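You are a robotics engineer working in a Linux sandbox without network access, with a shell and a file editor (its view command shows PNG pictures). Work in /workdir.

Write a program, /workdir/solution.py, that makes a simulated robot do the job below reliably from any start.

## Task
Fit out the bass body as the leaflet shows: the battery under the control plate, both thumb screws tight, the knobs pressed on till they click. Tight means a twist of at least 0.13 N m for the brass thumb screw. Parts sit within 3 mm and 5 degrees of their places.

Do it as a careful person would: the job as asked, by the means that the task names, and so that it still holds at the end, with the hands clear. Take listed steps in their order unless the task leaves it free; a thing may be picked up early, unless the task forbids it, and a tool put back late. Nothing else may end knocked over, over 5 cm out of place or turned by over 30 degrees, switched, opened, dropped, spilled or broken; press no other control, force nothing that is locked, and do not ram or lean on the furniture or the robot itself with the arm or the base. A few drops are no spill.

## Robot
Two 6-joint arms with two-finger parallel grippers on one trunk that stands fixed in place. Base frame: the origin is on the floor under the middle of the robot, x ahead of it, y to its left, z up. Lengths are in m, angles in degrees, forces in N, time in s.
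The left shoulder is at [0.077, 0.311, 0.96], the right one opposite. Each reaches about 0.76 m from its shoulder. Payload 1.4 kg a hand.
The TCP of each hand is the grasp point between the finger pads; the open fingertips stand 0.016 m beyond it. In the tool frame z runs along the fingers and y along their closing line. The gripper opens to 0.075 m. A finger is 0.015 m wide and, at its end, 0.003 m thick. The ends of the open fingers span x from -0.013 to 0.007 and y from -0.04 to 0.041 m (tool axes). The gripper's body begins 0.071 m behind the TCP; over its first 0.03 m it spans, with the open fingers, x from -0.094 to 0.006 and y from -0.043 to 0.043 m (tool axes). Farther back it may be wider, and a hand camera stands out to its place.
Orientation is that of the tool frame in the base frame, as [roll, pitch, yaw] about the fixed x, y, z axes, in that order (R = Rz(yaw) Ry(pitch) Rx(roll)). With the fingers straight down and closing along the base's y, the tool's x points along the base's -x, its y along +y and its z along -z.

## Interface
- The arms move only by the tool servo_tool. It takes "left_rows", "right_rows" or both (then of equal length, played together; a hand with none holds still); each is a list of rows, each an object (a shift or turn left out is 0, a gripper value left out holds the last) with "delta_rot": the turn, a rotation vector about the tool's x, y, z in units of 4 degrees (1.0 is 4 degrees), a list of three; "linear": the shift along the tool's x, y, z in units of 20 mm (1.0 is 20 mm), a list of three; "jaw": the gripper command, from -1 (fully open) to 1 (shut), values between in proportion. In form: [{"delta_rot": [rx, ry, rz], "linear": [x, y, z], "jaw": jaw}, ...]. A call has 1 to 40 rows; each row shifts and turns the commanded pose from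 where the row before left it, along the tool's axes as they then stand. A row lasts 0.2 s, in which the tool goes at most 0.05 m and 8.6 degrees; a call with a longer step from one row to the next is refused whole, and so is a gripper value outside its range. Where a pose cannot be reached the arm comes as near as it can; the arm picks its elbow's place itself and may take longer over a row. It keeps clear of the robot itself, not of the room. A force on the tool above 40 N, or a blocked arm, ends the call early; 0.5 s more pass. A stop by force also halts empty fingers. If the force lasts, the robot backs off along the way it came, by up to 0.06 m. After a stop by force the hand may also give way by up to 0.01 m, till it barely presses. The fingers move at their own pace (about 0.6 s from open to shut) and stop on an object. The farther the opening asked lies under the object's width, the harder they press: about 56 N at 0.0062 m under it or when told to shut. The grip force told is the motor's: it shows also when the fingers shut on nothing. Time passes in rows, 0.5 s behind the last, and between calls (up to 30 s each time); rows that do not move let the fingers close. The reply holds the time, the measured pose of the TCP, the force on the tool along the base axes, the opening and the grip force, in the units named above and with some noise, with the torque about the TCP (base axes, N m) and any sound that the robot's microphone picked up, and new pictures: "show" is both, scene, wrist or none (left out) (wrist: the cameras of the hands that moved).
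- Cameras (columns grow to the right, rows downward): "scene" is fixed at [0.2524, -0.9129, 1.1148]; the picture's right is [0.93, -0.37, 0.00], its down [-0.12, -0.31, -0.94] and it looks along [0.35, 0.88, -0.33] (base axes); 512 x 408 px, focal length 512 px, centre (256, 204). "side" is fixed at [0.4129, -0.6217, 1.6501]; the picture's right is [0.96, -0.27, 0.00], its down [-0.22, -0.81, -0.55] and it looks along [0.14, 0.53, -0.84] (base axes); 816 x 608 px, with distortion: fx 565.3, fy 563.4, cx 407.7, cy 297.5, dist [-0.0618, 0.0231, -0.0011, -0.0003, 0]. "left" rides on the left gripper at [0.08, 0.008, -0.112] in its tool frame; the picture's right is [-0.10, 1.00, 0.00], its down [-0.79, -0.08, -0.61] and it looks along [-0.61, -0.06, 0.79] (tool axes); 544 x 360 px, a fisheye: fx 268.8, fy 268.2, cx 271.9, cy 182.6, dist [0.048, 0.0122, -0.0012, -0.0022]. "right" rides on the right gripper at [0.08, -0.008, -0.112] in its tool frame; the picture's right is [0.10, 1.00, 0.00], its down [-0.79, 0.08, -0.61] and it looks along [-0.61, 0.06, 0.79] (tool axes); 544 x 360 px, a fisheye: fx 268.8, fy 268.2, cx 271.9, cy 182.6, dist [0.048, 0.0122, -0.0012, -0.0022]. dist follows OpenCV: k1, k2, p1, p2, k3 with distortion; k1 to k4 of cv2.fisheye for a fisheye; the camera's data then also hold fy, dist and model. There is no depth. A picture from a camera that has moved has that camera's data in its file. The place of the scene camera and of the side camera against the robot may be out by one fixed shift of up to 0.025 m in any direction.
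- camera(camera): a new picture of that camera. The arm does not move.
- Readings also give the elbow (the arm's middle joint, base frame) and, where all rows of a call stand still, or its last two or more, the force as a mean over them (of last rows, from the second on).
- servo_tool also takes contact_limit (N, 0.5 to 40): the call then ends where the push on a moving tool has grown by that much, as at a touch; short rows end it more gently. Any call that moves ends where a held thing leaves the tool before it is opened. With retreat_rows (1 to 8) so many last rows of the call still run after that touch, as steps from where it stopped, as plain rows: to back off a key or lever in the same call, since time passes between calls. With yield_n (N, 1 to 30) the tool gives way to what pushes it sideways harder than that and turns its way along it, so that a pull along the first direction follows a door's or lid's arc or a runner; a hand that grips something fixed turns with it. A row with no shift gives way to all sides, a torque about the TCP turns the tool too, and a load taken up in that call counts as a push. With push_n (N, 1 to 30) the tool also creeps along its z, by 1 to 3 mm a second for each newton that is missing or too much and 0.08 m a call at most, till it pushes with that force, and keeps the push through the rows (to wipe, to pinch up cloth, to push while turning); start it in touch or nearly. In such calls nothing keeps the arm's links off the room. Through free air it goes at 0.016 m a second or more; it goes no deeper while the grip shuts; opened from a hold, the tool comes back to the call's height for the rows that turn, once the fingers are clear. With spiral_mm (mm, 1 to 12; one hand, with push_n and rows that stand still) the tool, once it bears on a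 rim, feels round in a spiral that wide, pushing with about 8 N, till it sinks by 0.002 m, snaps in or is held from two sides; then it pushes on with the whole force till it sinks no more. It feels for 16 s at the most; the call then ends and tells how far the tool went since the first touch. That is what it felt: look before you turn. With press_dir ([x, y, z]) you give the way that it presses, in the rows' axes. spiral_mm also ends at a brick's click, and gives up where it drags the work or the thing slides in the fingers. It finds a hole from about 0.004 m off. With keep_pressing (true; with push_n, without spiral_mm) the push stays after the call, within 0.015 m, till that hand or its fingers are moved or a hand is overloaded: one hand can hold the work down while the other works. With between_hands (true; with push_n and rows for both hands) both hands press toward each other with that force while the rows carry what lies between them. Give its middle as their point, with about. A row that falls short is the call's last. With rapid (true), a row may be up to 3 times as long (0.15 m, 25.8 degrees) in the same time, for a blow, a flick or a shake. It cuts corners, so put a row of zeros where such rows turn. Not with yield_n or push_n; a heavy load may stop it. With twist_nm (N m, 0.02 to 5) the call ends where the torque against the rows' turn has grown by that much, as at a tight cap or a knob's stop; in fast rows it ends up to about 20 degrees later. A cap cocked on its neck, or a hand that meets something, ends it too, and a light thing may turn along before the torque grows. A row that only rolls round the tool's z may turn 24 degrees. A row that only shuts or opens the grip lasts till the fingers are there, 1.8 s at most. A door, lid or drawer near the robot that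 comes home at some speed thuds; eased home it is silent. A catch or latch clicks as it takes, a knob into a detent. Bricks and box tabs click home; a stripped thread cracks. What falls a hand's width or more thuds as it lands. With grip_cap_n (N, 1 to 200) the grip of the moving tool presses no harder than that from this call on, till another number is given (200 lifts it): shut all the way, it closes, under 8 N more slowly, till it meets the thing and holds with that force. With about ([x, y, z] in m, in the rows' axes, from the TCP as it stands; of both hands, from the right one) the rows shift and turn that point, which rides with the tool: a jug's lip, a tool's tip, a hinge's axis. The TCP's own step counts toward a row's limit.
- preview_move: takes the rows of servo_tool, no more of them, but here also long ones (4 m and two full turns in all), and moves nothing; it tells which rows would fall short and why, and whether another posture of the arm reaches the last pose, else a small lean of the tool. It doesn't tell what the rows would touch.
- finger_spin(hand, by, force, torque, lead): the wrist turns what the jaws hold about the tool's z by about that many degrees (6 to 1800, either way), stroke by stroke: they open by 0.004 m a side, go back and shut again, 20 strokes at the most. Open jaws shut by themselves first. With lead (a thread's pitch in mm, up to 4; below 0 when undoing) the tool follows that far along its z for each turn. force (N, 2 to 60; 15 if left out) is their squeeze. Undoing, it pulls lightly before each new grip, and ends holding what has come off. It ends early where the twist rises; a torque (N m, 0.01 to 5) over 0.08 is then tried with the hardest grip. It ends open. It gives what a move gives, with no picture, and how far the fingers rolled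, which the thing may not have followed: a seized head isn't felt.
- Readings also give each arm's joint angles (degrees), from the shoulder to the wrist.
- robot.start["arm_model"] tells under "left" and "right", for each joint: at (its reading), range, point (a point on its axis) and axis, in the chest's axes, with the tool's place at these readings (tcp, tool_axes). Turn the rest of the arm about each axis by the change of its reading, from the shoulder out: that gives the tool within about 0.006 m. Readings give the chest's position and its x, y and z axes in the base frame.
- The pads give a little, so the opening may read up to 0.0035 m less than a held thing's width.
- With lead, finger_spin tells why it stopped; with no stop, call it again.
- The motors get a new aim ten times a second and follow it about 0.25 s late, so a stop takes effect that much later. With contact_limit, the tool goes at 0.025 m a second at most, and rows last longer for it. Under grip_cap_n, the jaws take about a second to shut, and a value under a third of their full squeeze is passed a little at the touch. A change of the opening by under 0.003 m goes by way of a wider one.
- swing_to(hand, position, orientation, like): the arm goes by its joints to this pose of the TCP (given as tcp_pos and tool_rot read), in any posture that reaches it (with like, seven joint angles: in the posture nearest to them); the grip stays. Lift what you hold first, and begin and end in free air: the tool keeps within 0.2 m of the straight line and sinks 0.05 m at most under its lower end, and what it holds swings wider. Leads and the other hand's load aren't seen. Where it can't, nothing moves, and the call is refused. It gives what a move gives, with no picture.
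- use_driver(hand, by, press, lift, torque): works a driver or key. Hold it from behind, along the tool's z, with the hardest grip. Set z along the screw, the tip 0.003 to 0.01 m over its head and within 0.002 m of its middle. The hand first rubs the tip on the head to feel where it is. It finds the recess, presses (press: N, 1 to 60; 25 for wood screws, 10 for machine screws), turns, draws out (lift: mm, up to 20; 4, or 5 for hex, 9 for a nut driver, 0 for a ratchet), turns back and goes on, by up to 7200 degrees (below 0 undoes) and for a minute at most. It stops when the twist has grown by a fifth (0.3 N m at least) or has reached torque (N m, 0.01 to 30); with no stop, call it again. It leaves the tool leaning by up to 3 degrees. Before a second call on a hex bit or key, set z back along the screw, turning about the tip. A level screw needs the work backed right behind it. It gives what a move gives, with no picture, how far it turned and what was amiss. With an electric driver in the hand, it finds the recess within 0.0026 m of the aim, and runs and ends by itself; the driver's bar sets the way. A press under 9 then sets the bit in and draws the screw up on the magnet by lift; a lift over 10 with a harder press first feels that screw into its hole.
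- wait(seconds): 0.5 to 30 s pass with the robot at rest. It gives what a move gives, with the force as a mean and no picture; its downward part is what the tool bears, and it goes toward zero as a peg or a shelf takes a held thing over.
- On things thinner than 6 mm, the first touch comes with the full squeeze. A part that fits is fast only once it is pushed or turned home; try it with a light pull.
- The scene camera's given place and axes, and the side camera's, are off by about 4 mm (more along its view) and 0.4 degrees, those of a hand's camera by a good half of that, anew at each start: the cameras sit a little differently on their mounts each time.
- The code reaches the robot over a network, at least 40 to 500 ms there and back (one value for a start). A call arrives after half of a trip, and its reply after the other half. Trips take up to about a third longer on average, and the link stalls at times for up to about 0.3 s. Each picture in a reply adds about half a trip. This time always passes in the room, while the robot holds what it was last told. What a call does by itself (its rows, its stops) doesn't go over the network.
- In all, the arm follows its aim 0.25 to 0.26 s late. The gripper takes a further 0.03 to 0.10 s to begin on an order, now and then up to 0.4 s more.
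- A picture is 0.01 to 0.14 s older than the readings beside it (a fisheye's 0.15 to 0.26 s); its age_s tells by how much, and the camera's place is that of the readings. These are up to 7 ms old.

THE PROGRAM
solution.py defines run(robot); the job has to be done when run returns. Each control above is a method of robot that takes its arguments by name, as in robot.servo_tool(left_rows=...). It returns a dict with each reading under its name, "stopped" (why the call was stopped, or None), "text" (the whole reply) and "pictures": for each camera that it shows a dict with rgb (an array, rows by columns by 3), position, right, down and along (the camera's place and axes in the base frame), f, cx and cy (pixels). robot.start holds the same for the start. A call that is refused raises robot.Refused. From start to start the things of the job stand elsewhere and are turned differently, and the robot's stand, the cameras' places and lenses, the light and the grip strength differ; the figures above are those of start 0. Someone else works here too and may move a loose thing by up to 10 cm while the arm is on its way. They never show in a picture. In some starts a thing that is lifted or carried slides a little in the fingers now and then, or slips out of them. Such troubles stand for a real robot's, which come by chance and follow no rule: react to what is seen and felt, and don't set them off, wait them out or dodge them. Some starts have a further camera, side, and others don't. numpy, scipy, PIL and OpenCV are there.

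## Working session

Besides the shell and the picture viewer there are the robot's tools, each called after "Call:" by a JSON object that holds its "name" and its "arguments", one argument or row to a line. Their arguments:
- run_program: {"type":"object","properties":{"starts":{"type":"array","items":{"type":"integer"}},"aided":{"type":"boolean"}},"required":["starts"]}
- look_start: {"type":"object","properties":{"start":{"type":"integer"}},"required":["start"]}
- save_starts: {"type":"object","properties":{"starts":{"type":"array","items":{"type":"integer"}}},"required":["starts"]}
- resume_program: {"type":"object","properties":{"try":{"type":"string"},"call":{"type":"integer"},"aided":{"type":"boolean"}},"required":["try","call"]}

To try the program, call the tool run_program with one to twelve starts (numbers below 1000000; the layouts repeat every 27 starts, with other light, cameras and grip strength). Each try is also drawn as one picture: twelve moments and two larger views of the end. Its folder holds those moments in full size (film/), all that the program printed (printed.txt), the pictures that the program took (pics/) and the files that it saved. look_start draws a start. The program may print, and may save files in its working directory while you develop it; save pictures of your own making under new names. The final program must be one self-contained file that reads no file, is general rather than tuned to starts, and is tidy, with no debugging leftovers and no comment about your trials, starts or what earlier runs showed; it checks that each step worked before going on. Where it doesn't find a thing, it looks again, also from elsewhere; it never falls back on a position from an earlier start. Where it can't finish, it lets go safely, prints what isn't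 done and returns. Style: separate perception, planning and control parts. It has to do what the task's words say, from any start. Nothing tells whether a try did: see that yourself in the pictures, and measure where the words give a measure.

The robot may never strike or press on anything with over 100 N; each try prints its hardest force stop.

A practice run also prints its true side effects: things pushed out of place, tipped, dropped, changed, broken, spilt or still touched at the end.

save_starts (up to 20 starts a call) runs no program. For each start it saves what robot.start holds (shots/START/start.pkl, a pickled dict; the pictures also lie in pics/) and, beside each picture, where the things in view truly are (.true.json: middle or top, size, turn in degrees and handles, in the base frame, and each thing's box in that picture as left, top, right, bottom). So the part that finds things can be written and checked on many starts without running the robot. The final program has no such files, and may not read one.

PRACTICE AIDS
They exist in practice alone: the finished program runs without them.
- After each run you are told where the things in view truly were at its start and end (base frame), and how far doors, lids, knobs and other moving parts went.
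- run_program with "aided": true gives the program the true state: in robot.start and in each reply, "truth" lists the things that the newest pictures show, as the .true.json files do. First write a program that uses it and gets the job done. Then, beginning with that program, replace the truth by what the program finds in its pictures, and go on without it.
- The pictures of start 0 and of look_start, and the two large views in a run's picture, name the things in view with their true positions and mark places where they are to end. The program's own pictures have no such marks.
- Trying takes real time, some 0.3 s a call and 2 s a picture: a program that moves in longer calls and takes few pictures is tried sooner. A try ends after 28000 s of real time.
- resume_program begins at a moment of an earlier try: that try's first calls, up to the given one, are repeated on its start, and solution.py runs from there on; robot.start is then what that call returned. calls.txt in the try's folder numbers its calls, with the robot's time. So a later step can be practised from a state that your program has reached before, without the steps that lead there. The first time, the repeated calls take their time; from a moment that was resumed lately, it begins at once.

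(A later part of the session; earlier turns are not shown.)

View /workdir/v/a.png

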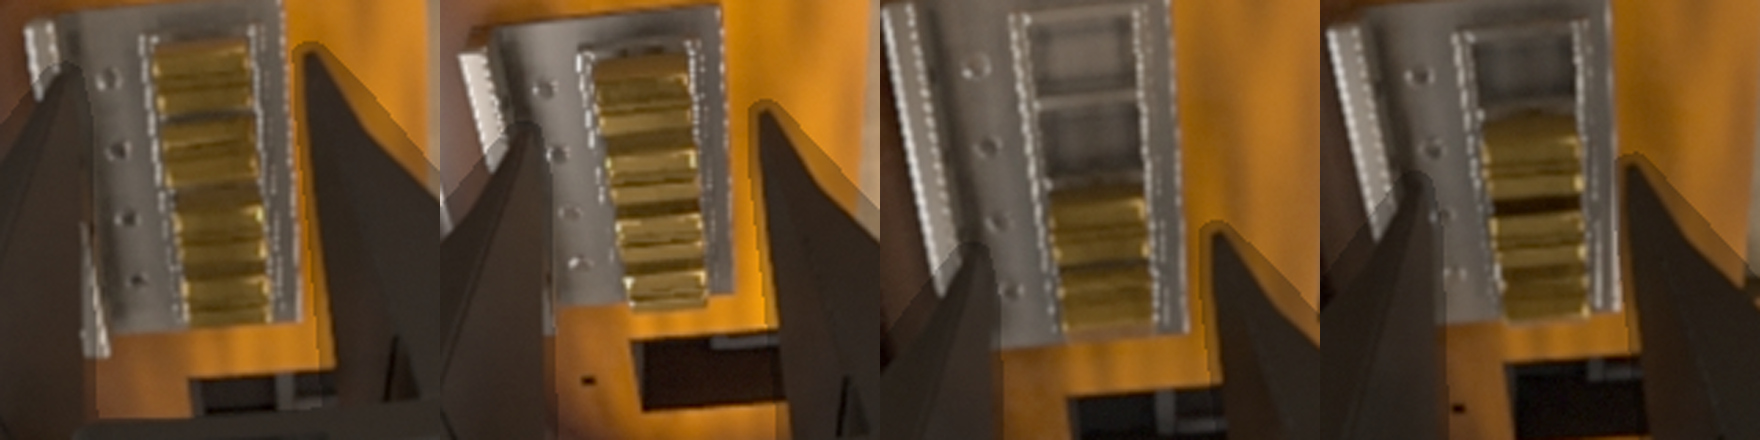

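```bash
cd /workdir && wc -l src/*.py dev/*.py && cat src/00_head.py src/10_geometry.py src/17_parts.py
```

```text
    17 src/00_head.py
    84 src/10_geometry.py
    67 src/15_shapes.py
    78 src/17_parts.py
   104 src/20_arm_model.py
   154 src/30_vision.py
   209 src/35_calibration.py
   241 src/40_parts_seen.py
   180 src/45_world.py
   277 src/50_planning.py
   132 src/60_control.py
   151 src/65_skills.py
   154 src/70_job.py
    10 dev/a1.py
    15 dev/a2.py
    81 dev/ba.py
    21 dev/blk.py
    55 dev/cam0.py
    30 dev/col.py
    18 dev/crops.py
    17 dev/drift.py
    46 dev/e1.py
    25 dev/e2.py
    27 dev/ebase.py
     9 dev/ev.py
    38 dev/fing.py
    19 dev/fitconst.py
    48 dev/fitkin.py
    43 dev/fk2.py
    29 dev/geo.py
    12 dev/hist.py
    25 dev/hold1.py
   115 dev/kin0.py
    16 dev/lag.py
    29 dev/lg.py
    60 dev/meas.py
    12 dev/mkviews.py
    59 dev/p1.py
   103 dev/p2.py
    12 dev/pk.py
    16 dev/pk2.py
    21 dev/rec.py
     2 dev/right.py
    49 dev/rp.py
    76 dev/sfm.py
  1848 dev/sol.py
    16 dev/solve7.py
    12 dev/st.py
     7 dev/t0.py
    30 dev/tcal.py
    19 dev/tdet.py
    28 dev/tdet2.py
    17 dev/thold.py
    34 dev/tplan.py
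    80 dev/trace.py
    15 dev/trev.py
  5092 total
"""Fits out the bass body: saddles, pickups, thumb rest, battery, control plate, thumb screws, knobs.

The file has these parts: geometry, the shapes of the things, the arm's model, perception, planning,
control, and the job itself.  Lengths are in metres and angles in degrees, except in twists, which
turn in radians.  A pose is a 4 x 4 matrix.  The arms' readings are too coarse for the
work, so the hand cameras calibrate them against the body and the two trays; "world" is the base frame
after that correction.
"""
import contextlib
import itertools
from dataclasses import dataclass, field

import cv2
import numpy as np
from scipy.spatial import ConvexHull
from scipy.spatial.transform import Rotation


# ======================================================================================================
# Geometry
# ======================================================================================================

MM = 0.001
X, Y, Z = np.eye(3)


def rotation_of(vectors):
    """The matrices of rotation vectors."""
    return Rotation.from_rotvec(np.reshape(vectors, (-1, 3))).as_matrix().reshape(np.shape(vectors) + (3,))


def turn(axis, degrees):
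    """The pose that turns about an axis through the origin; several angles give several poses."""
    return make_pose(rotation_of(np.radians(degrees)[..., None] * axis))


def shift(x=0.0, y=0.0, z=0.0):
    return make_pose(np.eye(3), (x, y, z))


def make_pose(rotation, position=0.0):
    pose = np.zeros(np.shape(rotation)[:-2] + (4, 4))
    pose[..., :3, :3], pose[..., :3, 3], pose[..., 3, 3] = rotation, position, 1.0
    return pose


def level_pose(x, y, z, yaw):
    return shift(x, y, z) @ turn(Z, yaw)


def invert(pose):
    back = np.swapaxes(pose[..., :3, :3], -1, -2)
    return make_pose(back, -(back @ pose[..., :3, 3:])[..., 0])


def apply(pose, points):
    """Points (n, 3) carried by one pose, or by each of several."""
    moved = np.asarray(points, float) @ np.swapaxes(pose[..., :3, :3], -1, -2)
    return moved + (pose[:3, 3] if pose.ndim == 2 else pose[..., None, :3, 3])


def nudge(pose, twist):
    """The pose shifted by twist[:3] and turned about its own origin by twist[3:], in the outer axes."""
    return make_pose(rotation_of(twist[..., 3:]) @ pose[:3, :3], pose[:3, 3] + twist[..., :3])


def twist_between(first, second):
    """The twist with which nudge takes the first pose to the second."""
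    rotation = Rotation.from_matrix(second[:3, :3] @ first[:3, :3].T).as_rotvec()
    return np.r_[second[:3, 3] - first[:3, 3], rotation]


def gap_between(first, second):
    """How far apart two poses are: (distance, degrees)."""
    twist = twist_between(first, second)
    return norm(twist[:3]), np.degrees(norm(twist[3:]))


def norm(vectors):
    return np.linalg.norm(vectors, axis=-1)


def dot(first, second):
    return np.sum(first * second, -1)


def unit(vectors):
    return vectors / (norm(vectors)[..., None] + 1e-12)


def yaw_of(pose):
    return np.degrees(np.arctan2(pose[1, 0], pose[0, 0]))


def tilt_of(pose):
    return np.degrees(np.arccos(np.clip(pose[..., 2, 2], -1.0, 1.0)))


def wrap(degrees, period=360.0):
    return (degrees + period / 2) % period - period / 2



def bevelled(length, width, low, high, radius, bevel, x=0.0):
    return np.vstack([block(length, width, low + bevel, high - bevel, x, 0, radius),
                      block(length - 2 * bevel, width - 2 * bevel, low, high, x, 0, radius)])


@dataclass(eq=False)
class Kind:
    """A kind of part.  Its frame lies in its middle, and has the body's axes when the part is in its seat."""
    name: str
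    side: str               # the hand on whose side such parts are laid out
    colour: str
    pieces: list            # its convex pieces, the main one first
    marks: list             # lines on its upper face
    period: int             # the turn about z that leaves it as it was; 0 if it is round
    seats: list             # where its middle belongs, in the body's frame (mm)
    entry: float            # how far above its seat it stands if it misses it (mm)
    holds: list             # where the fingers may take it: (point, direction across the fingers, width)
    hold_height: float      # how far above such a point the fingertips then are (mm)
    rests: tuple = ()       # the turns from upright in which it may lie as well
    patch: np.ndarray = None    # a stretch of its upper face that hasn't its colour

    def __post_init__(self):
        self.corners = np.vstack(self.pieces)
        self.radius = norm(self.corners).max()
        self.faces = ConvexHull(self.pieces[0]).equations

    def resting(self, rest, step, whole_turn=False):
        """The part lying this way on the level z = 0, at all yaws that differ."""
        period = self.period if abs(rest[2, 2]) > 0.9 and not whole_turn else 360
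        return shift(z=-apply(rest, self.corners)[:, 2].min()) @ turn(Z, np.arange(0, period or 1, step)) @ rest


UPRIGHT, ON_SIDES, ON_END, UPSIDE_DOWN = np.eye(4), turn(X, (90, -90)), turn(Y, 90), turn(X, 180)
ON_TIP_AND_RIM = turn(Y, 53)
TERMINAL_PATCH = oblong(13.5, 24, 7.9, 14.8)
SHAFTS = [step * SHAFT_PITCH for step in (1, 0, -1)]

SADDLE = Kind(
    "saddle", "left", "brass", [bevelled(21.5, 14.5, -7.5, 7.5, 0.9, 0.9)], marks=[oblong(20, 4.5, 7.5)], period=180,
    seats=[(-65.2, y, 10.2) for y in (-28.2, -9.4, 9.4, 28.2)], entry=4.2,
    holds=[((0, 0, 0), 90, 22), ((0, 0, 0), 0, 15)], hold_height=7.4, rests=(*ON_SIDES, ON_END, UPSIDE_DOWN))
CREAM_PICKUP = Kind(
    "cream pickup", "left", "cream", [bevelled(28, 55, -12, 12.5, 4.1, 1.5)],
    marks=[circle(3.8, 12.5, 0, y) for y in (-13.55, -5.5, 5.5, 13.55)], period=180,
    seats=[(124.25, -20.95, 0), (91.7, 21, 0)], entry=11,
    holds=[((0, y, 0), 90, 28) for y in (0, -16, 16)] + [((x, 0, 0), 0, 55) for x in (0, -6, 6)], hold_height=10.8,
    rests=(ON_SIDES[0], ON_END, UPSIDE_DOWN))
LONG_PICKUP = Kind(
    "long pickup", "left", "black", [bevelled(19.3, 93.4, -12, 11.5, 3.8, 1.1)],
    marks=[circle(4.9, 11.5, 0, 19.05 * pair + side) for pair in (-1.5, -0.5, 0.5, 1.5) for side in (-4, 4)],
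    period=180, seats=[(0, 0, 0)], entry=11,
    holds=[((0, y, 0), 90, 20) for y in (0, -18, 18, -36, 36)], hold_height=10.8, rests=(ON_END, UPSIDE_DOWN))
THUMB_REST = Kind(
    "thumb rest", "right", "rosewood", [bevelled(64, 14, -8, 8, 1.5, 1.4)],
    marks=[circle(4.55, 8, x) for x in (-22.1, 22.1)], period=180, seats=[(61.5, 84.4, 8)], entry=8,
    holds=[((x, 0, 0), 0, 14) for x in (0, -22, 22)] + [((0, 0, 0), 90, 64)], hold_height=4, rests=(ON_SIDES[0],))
BATTERY = Kind(
    "battery", "right", "blue", [bevelled(45.4, 25.2, -8.5, 7.9, 0.9, 0.5, -0.7)], marks=[TERMINAL_PATCH], period=360,
    seats=[(CAVITY_X, CAVITY_Y, -25.2)], entry=5.5,
    holds=[((0, y, 0), 90, 48) for y in (0, -5, 5)] + [((x, 0, 0), 0, 26) for x in (0, -14, 14)], hold_height=7,
    rests=(*ON_SIDES, UPSIDE_DOWN), patch=TERMINAL_PATCH)
PLATE = Kind(
    "control plate", "right", "chrome", [block(169, 50, -3.5, -2, radius=22.5)]
    + [cylinder(6, -2, 14, x) for x in SHAFTS] + [cylinder(16, -14.5, -3.5, x) for x in SHAFTS],
    marks=[circle(4.1, -2, x) for x in (-74, 74)], period=180, seats=[(CAVITY_X, CAVITY_Y, 3)], entry=11,
    holds=[((0, 0, 0), direction, 6) for direction in range(0, 180, 15)], hold_height=12)
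SCREW = Kind(
    "thumb screw", "right", "brass",
    [np.vstack([cylinder(19.5, 1.5, 9.3), cylinder(18.1, 0.8, 10)]), cylinder(3.6, -10, 0.8)], marks=[], period=0,
    seats=[(CAVITY_X + x, CAVITY_Y, 7.1) for x in (SCREW_SPAN, -SCREW_SPAN)], entry=4.5,
    holds=[((0, 0, 5.4), 0, 20), ((0, 0, -9.5), 0, 4)], hold_height=2.5, rests=(ON_END, ON_TIP_AND_RIM, UPSIDE_DOWN))
KNOB = Kind(
    "knob", "right", "black", [np.vstack([cylinder(19.5, -9.5, 5.6), circle(13.5, 8.8)])], marks=[], period=0,
    seats=[(CAVITY_X + x, CAVITY_Y, 14) for x in SHAFTS], entry=13,
    holds=[((0, 0, 0), 0, 20)], hold_height=3, rests=(ON_END, UPSIDE_DOWN))
KINDS = (SADDLE, CREAM_PICKUP, LONG_PICKUP, THUMB_REST, BATTERY, PLATE, SCREW, KNOB)
```

```bash
cd /workdir && cat src/50_planning.py
```

```text
# ======================================================================================================
# Planning
# ======================================================================================================

FINGERTIPS = MM * np.array([0.0, 0.0, 8.0])        # the point of the tool's frame that holds a part
PICK_SPARE, RELEASE_SPARE = 0.009, 0.006           # how much wider than the part the fingers must be able to open
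APPROACH = 0.025                                   # from how high the fingers come straight down
SCREW_GAP, STROKE_LIFT, STROKE_STEP = 0.034, 0.014, 7


def hand_pose(point, heading, tilt):
    """The tool with its fingertips at a point, the fingers leaning from straight down toward a heading."""
    return shift(*point) @ turn(Z, heading) @ turn(Y, -tilt) @ FINGERS_DOWN @ shift(*-FINGERTIPS)


def raised(pose, height):
    return shift(z=height) @ pose


def turned_by(tool, part, degrees):
    """The tool's poses when it is turned about a part's z."""
    return part @ turn(Z, degrees) @ invert(part) @ tool


def outline_points(loops, spacing):
    return np.vstack([np.vstack([loop, trace(loop, spacing, 1)[:, :3]]) for loop in loops])


def combinations(*ranges):
    return (grid.ravel() for grid in np.meshgrid(*ranges))


def lowest(costs):
    return np.unravel_index(np.argmin(costs), costs.shape)


class Hand:
    """Points on the outside of the gripper, its camera and the wrist, in the tool's frame."""
    BACK = MM * np.array([(7.5, 22, -51), (7.5, 6.5, -13), (7.5, 2.5, 13), (5, 2.5, 16), (-7, 2.5, 16),
                          (-22, 3, -7), (-50, 6, -48), (-87, 10, -63)])
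    FINGERS = np.vstack(both_fingers(outline_points([BACK, BACK * (1, 0, 1)], 0.009), 0))
    HOUSING = outline_points([oblong(108, 96, z, -44) for z in (-68, -105)] + [oblong(70, 12, -122, 45)]
                             + [oblong(28, 48, -114, 86), oblong(40, 48, -137, 97)]
                             + [oblong(72, 72, z, -44) for z in (-150, -200, -250)], 0.02)
    POINTS = np.vstack([FINGERS, HOUSING])
    TIPS = np.flatnonzero(POINTS[:, 2] > -0.005)
    SPREAD = np.outer(np.repeat([0.5, -0.5, 0], [len(FINGERS) // 2] * 2 + [len(HOUSING)]), Y)

    @classmethod
    def points(cls, gaps):
        return cls.POINTS + np.multiply.outer(gaps, cls.SPREAD)


class Grasps:
    """The ways to hold a kind of part, each with a width and a cost.  poses[way, twin] is the tool's pose in the
    part's frame; the twins of one way are alike by the part's symmetry.  A screw's shank is held from its end."""

    def __init__(self, kind):
        table = [(shift(*(MM * np.array(point))) @ turn(Z, heading + side) @ turn(Y, face)
                  @ hand_pose((kind.hold_height + higher) * MM * Z, 0, tilt),
                  width * MM, 0.15 * higher ** 2 + norm(np.array(point[:2])) / 15 + abs(tilt) / 60 + bool(face))
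                 for point, heading, width in kind.holds for side in range(0, kind.period or 180, 180)
                 for face in range(0, 360 if kind.rests else 1, 90) for higher in (0, 2, 4)
                 for tilt in range(-42, 55, 6)]
        if kind is SCREW:
            table = [(pose, width, cost) for pose, width, cost in table if width > 0.01 or pose[2, 2] > 0.6]
        poses, self.widths, self.costs = (np.array(column) for column in zip(*table))
        self.poses = turn(Z, np.arange(0, 360, kind.period or 10)) @ poses[:, None]


GRASPS = {kind: Grasps(kind) for kind in KINDS}


@dataclass
class Transfer:
    """One hand takes a part by a grasp and brings it to a target pose: a seat, or a place to take it anew.
    In a pinch the part may turn as the fingers shut, and so be narrower than width."""
    hand: str
    grasp: np.ndarray
    width: float
    target: np.ndarray
    seat: int = None
    pinch: bool = False


class Pecks:
    """Where to try next to lower a part into its seat, and whether it has gone in.

    The height at which it comes to stand is known only to a few millimetres, but differences are exact.  So a try that
    leaves doubt is followed by others farther out, and is repeated once one of those has stood clearly higher."""

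    def __init__(self, kind):
        self.entry, self.count, self.tries = kind.entry * MM, 14 if kind in (SCREW, KNOB) else 9, []

    def is_low(self, height):
        highest = max(height for height, _ in self.tries)
        return height < np.clip(highest - 0.6 * self.entry, 0.35 * self.entry, 0.8 * self.entry)

    def went_in(self, offset, height):
        self.tries.append((height, offset))
        return self.is_low(height)

    def offsets(self):
        for number in range(self.count):
            yield apply(turn(Z, 137.5 * number), X) * 0.9 * MM * np.sqrt(max(number - 1, 0))
            height, offset = min(self.tries, key=lambda tried: tried[0])
            if self.is_low(height):
                yield offset


class Planner:
    """Chooses poses and routes for the hands among all that is known, but for one part."""

    REGRASP_COST, FAIR_COST, LEAST_CLEARANCE = 2.5, 5.0, 1.4 * MM

    def __init__(self, world, without=None):
        self.world = world
        self.heights = world.heights([part for part in world.parts if part is not without])
        self.tight, self.wide = cv2.dilate(self.heights, disc(1)), cv2.dilate(self.heights, disc(4))

    def clearance(self, points, heights):
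        return (points[..., 2] - World.MAP.look_up(heights, points)).min(-1)

    def strain(self, hand, tools, gaps):
        """What each tool pose costs for being near a joint's end, an obstacle or a pose at which something went
        wrong; infinite where it can't be had."""
        model = self.world.models[hand]
        margins = np.minimum(*(model.margin(model.rough_joints(raised(tools, height))) + allowance
                               for height, allowance in ((0, 0), (APPROACH, 3))))
        costs = np.where(margins > 2, 3 * np.maximum(1 - margins / 20, 0) ** 2, np.inf)
        able = np.isfinite(costs)
        points = apply(tools[able], Hand.points(np.broadcast_to(gaps, able.shape)[able]))
        costs[able] += np.where(self.clearance(points, self.tight) < self.LEAST_CLEARANCE, np.inf,
                                self.clearance(points, self.wide) < self.LEAST_CLEARANCE)
        for pose in self.world.mishaps:
            offsets = norm((tools - pose).swapaxes(-1, -2))
            costs += 2 * np.exp(-norm(offsets / (0.5, 0.5, 0.5, 0.06)) ** 2)
        return costs

    def opening(self, hand, tool, width):
        """A generous gap for the fingers around a part, as far as there is room."""
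        gaps = np.minimum(width + np.array([0.024, 0.018, 0.013, PICK_SPARE, RELEASE_SPARE]), FULL_GAP)
        costs = self.strain(hand, np.tile(tool, (len(gaps), 1, 1)), gaps) + (0, 0.2, 0.6, 1.5, 3)
        return gaps[np.argmin(costs) if np.isfinite(costs.min()) else -1]

    def grasp_costs(self, kind, pose, spare):
        """For a part at a pose: the strain of each grasp, by hand, way and twin."""
        grasps = GRASPS[kind]
        return np.array([self.strain(hand, pose @ grasps.poses, grasps.widths[:, None] + spare) for hand in HANDS])

    def free_spots(self, kind):
        """Roomy points of bare, level ground at several distances from each arm and between the arms, and a map of
        the room there is at each cell."""
        on_body = np.abs(self.heights - BODY_TOP) < MM
        near = self.world.work_area()
        level = cv2.morphologyEx(self.heights, cv2.MORPH_GRADIENT, disc(1)) < MM
        room = World.MAP.cell * cv2.distanceTransform(np.uint8(level & (self.world.bare & near | on_body)), cv2.DIST_L2, 5)
        merit = np.minimum(room, kind.radius + 0.035) - (room < 0.018)
        spans = [model.span(World.MAP.xy) for model in self.world.models.values()]
        merits = [merit - on_body - 0.7 * np.abs(span - wanted) - 0.02 * np.abs(World.MAP.xy[..., 1])
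                  for span in spans for wanted in (0.3, 0.38, 0.46, 0.54, 0.6)]
        merits += [merit - 0.1 * sum(np.abs(span - wanted) for span in spans) for wanted in (0.4, 0.55)]
        cells = sorted({lowest(-merit) for merit in merits})
        return [np.r_[World.MAP.xy[cell], self.heights[cell]] for cell in cells], room

    def resting_places(self, kind, rests, step=20, whole_turn=False):
        spots, room = self.free_spots(kind)
        footprint = np.vstack([kind.corners * share for share in (0.3, 0.65, 1.0)])
        poses = [shift(*spot) @ pose for spot in spots for rest in rests 
                 for pose in kind.resting(rest, step, whole_turn)]
        return [pose for pose in poses if World.MAP.look_up(room, apply(pose, footprint)).min() > 0.008]

    def transfer(self, part, seat):
        """The first transfer of the cheapest chain that brings a part to a seat, or None if there is no chain."""
        kind, grasps, targets = part.kind, GRASPS[part.kind], [self.world.seat_pose(part.kind, seat)]
        take = self.grasp_costs(kind, part.pose, PICK_SPARE)
        put = [2 * self.grasp_costs(kind, targets[0], RELEASE_SPARE).min(2)]
        if not np.isfinite(take.min() + put[0].min()):
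            return None
        for rests, good_enough in (((), 0.7), ((UPRIGHT,), 12), (kind.rests, np.inf)):
            for place in self.resting_places(kind, rests):
                risk = 2 * (kind is SCREW and tilt_of(place) < 1) + (place[2, 3] > BODY_TOP)
                targets.append(place)
                put.append(self.grasp_costs(kind, place, PICK_SPARE).min(2) + risk)
            onward = self.chain_costs(np.array(put), grasps.costs)
            totals = take + onward.min(0)[..., None]
            self.cost = totals.min()
            if totals.min() < onward[0].min() + self.REGRASP_COST + good_enough:
                hand, way, twin = lowest(totals)
                best = np.argmin(onward[:, hand, way])
                end_twin = np.argmin(self.grasp_costs(kind, targets[best], RELEASE_SPARE)[hand, way])
                target = targets[best] @ grasps.poses[way, end_twin] @ invert(grasps.poses[way, twin])
                return Transfer(HANDS[hand], grasps.poses[way, twin], grasps.widths[way], target, None if best else seat)
        return None

    def chain_costs(self, put, holding):
        """By target, hand and way: what it costs to put a part there and to bring it on to the first target."""
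        onward = put + holding
        onward[1:] = np.inf
        for _ in range(4):
            again = self.REGRASP_COST + (put + onward.min(0)).min((1, 2), keepdims=True)
            onward[1:] = (put + holding + again)[1:]
        return onward

    def pinch(self, part, hand):
        """For a part that no grasp suits: a transfer to a handier place with the fingers askew, or None."""
        model, middle, top = self.world.models[hand], part.pieces[0].mean(0), part.pieces[0][:, 2].max()
        count, random, size = 80000, np.random.default_rng(len(self.world.mishaps)), part.kind.radius + 0.008
        headings, tilts, rolls = random.uniform((-90, -40, -45), (90, 70, 45), (count, 3)).T
        tools = hand_pose(middle, model.bearing(middle) + headings, tilts) @ turn(Z, rolls)
        tools[:, :3, 3] += random.uniform((-size, -size, 0), (size, size, top - middle[2] + 0.003), (count, 3))
        tools = tools[model.margin(model.rough_joints(tools)) > 2]

        def depth(gap):
            points = apply(invert(part.pose) @ tools, Hand.points(gap)[Hand.TIPS])
            return np.minimum(points - part.kind.pieces[0].min(0), part.kind.pieces[0].max(0) - points).min(-1).max(-1)

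        tools = tools[depth(0.0) > 3 * MM][:4000]
        gaps = np.arange(0.032, FULL_GAP, 0.007)
        costs = np.array([np.where(depth(gap) < -3.5 * MM, self.strain(hand, tools, gap), np.inf) for gap in gaps])
        costs += 0.03 / depth(0.0) + 6 * np.abs(tools[:, 2, 1]) + 30 * gaps[:, None]
        for _ in range(5 * np.isfinite(costs).any()):
            gap, best = lowest(costs)
            grasp = invert(part.pose) @ tools[best]
            place = self.place_for(hand, part, grasp, gaps[gap])
            if place is not None and np.isfinite(costs[gap, best]):
                return Transfer(hand, grasp, gaps[gap] - PICK_SPARE, place, pinch=True)
            costs[:, best] = np.inf
        return None

    def place_for(self, hand, part, grasp, gap):
        """Where a hand can set down a part that it holds by a grasp, in the way that it lay before; or None."""
        rest = max((UPRIGHT, *part.kind.rests), key=lambda rest: rest[2] @ part.pose[2])
        places = np.reshape(self.resting_places(part.kind, [rest], 10, whole_turn=True), (-1, 4, 4))
        costs = self.strain(hand, places @ grasp, gap) + 3 * (places[:, 2, 3] > BODY_TOP)
        costs += 8 * np.abs(self.world.models[hand].span(places[:, :3, 3]) - 0.42)
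        return places[np.argmin(costs)] if np.isfinite(costs).any() else None

    def stroke(self, hand, point):
        """The tool's poses through as long a clockwise stroke about an upright screw as the arm can make."""
        headings, strokes = self.world.models[hand].bearing(point) + np.arange(105, -106, -STROKE_STEP), []
        for tilt in range(-12, 55, 6):
            poses = hand_pose(point, headings, tilt)
            able = np.all([self.strain(hand, raised(poses, lift), SCREW_GAP) < 3 for lift in (0, STROKE_LIFT)], 0)
            runs = [list(run) for can, run in itertools.groupby(range(len(poses)), able.__getitem__) if can]
            strokes += [(STROKE_STEP * len(run) - 2 * abs(tilt), poses[run]) for run in runs if len(run) > 3]
        return max(strokes, key=lambda stroke: stroke[0], default=(0, None))[1]

    def viewpoint(self, hand, point, distance, roll=0.0, tilt=-15.0):
        """A tool pose from which the camera has a point in the open upper half of its picture."""
        spot = self.world.mounts[hand][:3, 3] + distance * unit(np.array([-0.3, 0, 1])) - FINGERTIPS
        rolls, tilts = combinations(np.arange(-105, 106, 15), np.arange(-45, 66, 5))
        tools = hand_pose(point, self.world.models[hand].bearing(point) + rolls, tilts) @ shift(*-spot)
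        costs = self.strain(hand, tools, FULL_GAP) + np.abs(rolls - roll) / 60 + np.abs(tilts - tilt) / 15
        costs += 100 * (self.clearance(apply(tools, Hand.points(FULL_GAP)), self.wide) < 0.02)
        return tools[np.argmin(costs)] if costs.min() < 100 else None

    def lifted(self, hand, pose, height):
        """A tool pose raised to a height, and leaning outward or inward as far as the joints need for that."""
        model, pose = self.world.models[hand], raised(pose, max(0.0, height - pose[2, 3]))
        axis = unit(np.cross(pose[:3, 3] - model.foot[:3, 3], Z))
        leans = np.array(sorted(range(-30, 41), key=abs))
        poses = nudge(pose, np.outer(np.radians(leans), np.r_[0, 0, 0, axis]))
        return poses[np.argmax(np.minimum(model.margin(model.rough_joints(poses)), 4))]

    def route(self, hand, start, goal, load=()):
        """The two poses, over the start and over the goal, between which the joints can swing evenly."""
        model, points = self.world.models[hand], np.vstack([Hand.points(FULL_GAP), Hand.points(0.0), *load])
        heights = np.maximum(cv2.dilate(self.wide, disc(5)), TABLE + 0.028)
        for floor in np.arange(TABLE, 1.0, 0.01):
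            ends = np.array([self.lifted(hand, pose, floor) for pose in (start, goal)])
            swing = model.true_pose(np.linspace(*model.joints_for(ends), 30))
            if self.clearance(apply(swing, points), heights).min() > 0.022:
                break
        return ends
```

```bash
cd /workdir && cat src/60_control.py src/65_skills.py
```

```text
# ======================================================================================================
# Control: moving an arm
# ======================================================================================================

class Setback(Exception):
    """A step didn't work out; it can be tried anew."""


def eased(count):
    """Shares of a way, one for each row, that start and end gently."""
    return 0.5 - 0.5 * np.cos(np.pi * np.arange(1, count + 1) / count)[:, None]


def rows_between(first, second):
    """The rows that take the commanded pose from one pose to another."""
    distance, degrees = gap_between(first, second)
    shares = np.linspace(0, 1, 2 + int(max(distance / 0.048, degrees / 8.3)))
    poses = nudge(first, shares[:, None] * twist_between(first, second))
    return [{"linear": (step[:3, 3] / 0.02).tolist(),
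             "delta_rot": (Rotation.from_matrix(step[:3, :3]).as_rotvec(degrees=True) / 4).tolist()}
            for step in invert(poses[:-1]) @ poses[1:]]


class Arm:
    """Moves one arm's tool to poses in the world.

    The soft joints come to rest off their aim, so the aim is kept beyond the goal by a twist, the trim."""

    def __init__(self, robot, world, hand):
        self.robot, self.world, self.hand, self.model = robot, world, hand, world.models[hand]
        self.joints, self.travelled, self.sounds = np.zeros(6), np.zeros(6), []
        self.part = self.hold = None        # the part between the fingers, and its pose in the tool's frame
        self.note(robot.start)
        self.take_aim()

    @property
    def pose(self):
        return self.model.true_pose(self.joints)

    @property
    def gap(self):
        return self.reply[f"{self.hand}_finger_gap"]

    @property
    def load(self):
        return Part(self.part.kind, self.hold).pieces if self.part else []

    def note(self, reply):
        joints = self.model.read_joints(read_tool(reply, self.hand))
        self.travelled = self.travelled + np.abs(joints - self.joints)
        self.reply, self.joints = reply, joints
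        self.sounds.append(str(reply.get("heard")))

    def take_aim(self):
        """Makes the commanded pose, which the robot doesn't report, the present one."""
        self.aim, self.trim = self.joints, np.zeros(6)
        if "commanded pose is now the measured one" not in self.reply["text"]:
            with contextlib.suppress(self.robot.Refused):
                self.note(self.robot.swing_to(hand=self.hand, position=self.reply[f"{self.hand}_tcp_pos"],
                                              orientation=self.reply[f"{self.hand}_tool_rot"]))

    def play(self, aims, gap=None, **options):
        """Commands these joint readings, one to a row."""
        poses = self.model.read_pose(np.vstack([self.aim, aims]))
        rows = [row for pair in zip(poses, poses[1:]) for row in rows_between(*pair)]
        if gap is not None:
            rows[0]["jaw"] = float(1 - 2 * min(gap / FULL_GAP, 1))
        for first in range(0, len(rows), 40):
            self.note(self.robot.servo_tool(**{f"{self.hand}_rows": rows[first:first + 40]}, **options))
            stopped = self.reply["stopped"]
            if stopped or "out of reach" in self.reply["text"]:
                self.take_aim()
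                self.world.doubt_body()
                raise Setback(stopped or "the arm fell short of a pose")
        self.aim = aims[-1]

    def line(self, start, goal, speed):
        """The aims along a straight line from an aim to a pose."""
        origin = self.model.true_pose(start)
        twist = twist_between(origin, goal)
        count = int(1.5 + max(norm(twist[:3]) / (0.2 * speed), norm(twist[3:]) / 0.07))
        return self.model.joints_for(nudge(origin, eased(count) * twist))

    def swing(self, start, goal):
        """The aims between two aims, with all joints turning evenly."""
        poses = self.model.read_pose(np.linspace(start, goal, 11))
        distance, degrees = 10 * np.max([gap_between(*pair) for pair in zip(poses, poses[1:])], 0)
        return start + eased(int(1.5 + max(distance / 0.028, degrees / 4.8, 18 * np.sqrt(distance)))) * (goal - start)

    def travel(self, goal, gap=None):
        """Goes up, across over all obstacles, and down to a pose."""
        over_start, over_goal = Planner(self.world).route(self.hand, self.pose, goal, self.load)
        up = self.line(self.aim, over_start, 0.08)
        across = self.swing(up[-1], self.model.joints_for(over_goal))
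        self.play(np.vstack([up, across, self.line(across[-1], goal, 0.06)]), gap)
        self.trim = np.clip(0.7 * twist_between(self.pose, goal), -0.01, 0.01)

    def move(self, goal, speed=0.04):
        """Goes straight to a pose, and returns the twist that is still missing."""
        self.play(self.line(self.aim, nudge(goal, self.trim), speed))
        return twist_between(self.pose, goal)

    def follow(self, poses):
        self.play(self.model.joints_for(shift(*self.trim[:3]) @ poses))

    def descend(self, goal, height, tolerance, rounds=2):
        """Comes down to a pose from a height over it, and returns the twist that is still missing.  It goes by steps
        and trims the aim after each, since the joints' friction then keeps its sign."""
        for again in range(rounds):
            if again:
                self.move(raised(goal, height + 6 * MM))
            for share in (0.7, 0.42, 0.2, 0.0):
                missing = self.move(raised(goal, share * height))
                if missing[2] < -8 * MM:
                    break
                if share:
                    self.trim = np.clip(self.trim + 0.7 * missing, -0.015, 0.015)
            missing = twist_between(self.pose, goal)
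            if norm(missing[:2]) < tolerance and abs(missing[2]) < 1.5 * MM:
                break
        return missing

    def stay(self, gap=None, **options):
        self.play(np.tile(self.aim, (2, 1)), gap, **options)

    def look(self):
        self.stay(show="wrist")
        self.world.calibration.note_travel(self.hand, self.travelled)
        self.travelled = np.zeros(6)
        return self.world.take_in(self.hand, self.reply["pictures"][self.hand], self.joints, self.gap, self.load)


# ======================================================================================================
# Control: handling the parts
# ======================================================================================================

class Worker(Arm):
    """An arm with the skills that the job needs.  Each raises a Setback if it finds that it hasn't worked."""

    GENTLE_GRIP, LIGHT_GRIP, FIRM_GRIP, FULL_GRIP = 6, 16, 38, 200        # N
    TIGHT = 0.15        # N m on a thumb screw

    def park(self):
        side = np.sign(self.model.foot[1, 3])
        place = hand_pose((0.3, 0.5 * side, 0.93), 40 * side, 10)
        if gap_between(self.pose, place)[0] > 0.04:
            self.travel(place)

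    def look_at(self, point, distance, roll=0.0, tilt=-15.0):
        """A view of a point, or None if the camera can't get there."""
        tool = Planner(self.world).viewpoint(self.hand, np.array(point), distance, roll, tilt)
        if tool is None:
            return None
        with self.heading_for(tool):
            self.travel(tool, FULL_GAP)
        return self.look()

    @contextlib.contextmanager
    def heading_for(self, tool):
        """Lets later plans shun a tool pose if something goes wrong on the way to it or at it."""
        try:
            yield
        except Setback:
            self.world.mishaps.append(tool)
            raise

    def pick(self, part, transfer):
        gap = Planner(self.world, part).opening(self.hand, part.pose @ transfer.grasp, transfer.width)
        with self.heading_for(part.pose @ transfer.grasp):
            self.travel(raised(part.pose @ transfer.grasp, APPROACH), gap)
            if not self.world.confirm(part, self.look()):
                raise Setback("it is no longer where it was")
            missing = self.descend(part.pose @ transfer.grasp, APPROACH, 2 * MM, rounds=3)
            if norm(missing[:3]) > 5 * MM:
                raise Setback("the fingers didn't get down beside it")
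            self.stay(0.0, grip_cap_n=self.GENTLE_GRIP)
            planned = invert(transfer.grasp)
            hold = nudge(planned, twist_between(planned, invert(self.pose) @ part.pose) * (1, 0, 1, 0, 1, 0))
            if transfer.pinch:
                self.move(raised(self.pose, APPROACH))
            self.stay(0.0, grip_cap_n=self.FULL_GRIP)
            if self.gap < 1.2 * MM or not (transfer.pinch or -4.5 * MM < self.gap - transfer.width < 1.5 * MM):
                self.stay(gap)
                raise Setback("the fingers didn't shut on it")
        self.world.parts.remove(part)
        self.part, self.hold = part, hold

    def check_grip(self):
        if self.gap < 1.2 * MM:
            raise Setback("it has slipped out of the fingers")

    def release(self):
        """Opens the fingers and draws them up from the part, which then belongs to the world again."""
        part, part.pose = self.part, self.pose @ self.hold
        self.move(self.pose)
        self.stay(Planner(self.world).opening(self.hand, raised(self.pose, 2 * MM), self.gap + 1.5 * MM))
        self.part = None
        self.world.parts.append(part)
        self.move(raised(self.pose, APPROACH + 5 * MM))

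    def set_down(self, place):
        part, goal = self.part, place @ invert(self.hold)
        with self.heading_for(goal):
            self.travel(raised(goal, APPROACH))
        self.check_grip()
        self.descend(raised(goal, 4 * MM), APPROACH - 4 * MM, 3 * MM, rounds=1)
        self.move(raised(goal, -3 * MM), speed=0.02)
        self.release()
        part.pose = make_pose(place[:3, :3], (*part.pose[:2, 3], place[2, 3]))

    def sight_hold(self, expected):
        """Measures the held part's pose in the fingers."""
        view, tool = self.look(), self.pose
        self.check_grip()
        self.world.sight_plate(view)
        self.hold = invert(tool) @ fit_part(self.part.kind, tool @ expected, [view], leeway_in_hand(tool))

    def insert(self, transfer):
        """Lowers the held part into its seat, trying ever farther round the middle until it goes in."""
        part, kind, expected, pecks = self.part, self.part.kind, self.hold, Pecks(self.part.kind)
        in_seat = invert(self.world.seat_pose(kind, transfer.seat)) @ transfer.target
        clear = (kind.entry + 3.5) * MM
        hover = max(clear + 0.016, BODY_TOP + 0.015 - apply(transfer.target, kind.corners)[:, 2].min())
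        with self.heading_for(transfer.target @ transfer.grasp):
            self.travel(raised(transfer.target @ invert(self.hold), hover))
            for offset in pecks.offsets():
                self.sight_hold(expected)
                goal = shift(*offset) @ self.world.seat_pose(kind, transfer.seat) @ in_seat @ invert(self.hold)
                self.descend(raised(goal, clear), hover - clear, 0.9 * MM)
                self.move(raised(goal, -7 * MM), speed=0.016)
                if pecks.went_in(offset, self.pose[2, 3] - goal[2, 3]):
                    break
                self.move(raised(goal, hover + 4 * MM))
            else:
                raise Setback("it doesn't go into its seat")
        self.press_home(goal, until_click=kind is KNOB)
        self.release()
        if not self.world.confirm_seat(part, transfer.seat, self.look()):
            raise Setback("it doesn't sit in its seat")
        if kind is SCREW:
            self.tighten(part)
        part.seat = transfer.seat

    def press_home(self, goal, until_click):
        """Presses by aiming below the seat; the soft joints turn that into a few newtons for each centimetre."""
        first = len(self.sounds) - 1
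        for depth in (0.012, 0.02, 0.03, 0.04):
            self.move(raised(goal, -depth), speed=0.02)
            if not until_click or "snap" in " ".join(self.sounds[first:]):
                return
        raise Setback("it doesn't click")

    def tighten(self, screw):
        """Runs a thumb screw down stroke by stroke, until two strokes on end feel it tight.  The pads then slip on its
        head, which limits the twist.  The strokes before tell what the joints' friction adds to the reading."""
        stroke = Planner(self.world, screw).stroke(self.hand, screw.pose[:3, 3] + 7 * MM * Z)
        if stroke is None:
            raise Setback("the hand can't turn it")
        self.travel(raised(stroke[0], STROKE_LIFT), SCREW_GAP)
        self.world.doubt_body()
        twists = []
        for turned in range(0, 3600, STROKE_STEP * (len(stroke) - 1)):
            self.grip_head(stroke[0], self.LIGHT_GRIP if turned < 1700 else self.FIRM_GRIP)
            self.follow(raised(stroke, -3 * MM))
            twists.append(self.reply[f"{self.hand}_wrist_torque"][2])
            self.stay(SCREW_GAP)
            self.move(raised(stroke[-1], STROKE_LIFT + 4 * MM))
            if len(twists) > 4 and min(twists[-2:]) > np.median(twists[:-2]) + self.TIGHT:
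                return
            self.follow(raised(stroke[::-1], STROKE_LIFT + 4 * MM))
        raise Setback("it doesn't come tight")

    def grip_head(self, tool, grip):
        for _ in range(3):
            self.descend(tool, STROKE_LIFT, 2.5 * MM)
            self.stay(0.0, grip_cap_n=grip)
            if abs(self.gap - 0.019) < 3 * MM:
                return
            self.stay(SCREW_GAP)
            self.move(raised(tool, STROKE_LIFT + 4 * MM))
        raise Setback("the fingers don't find its head")
```

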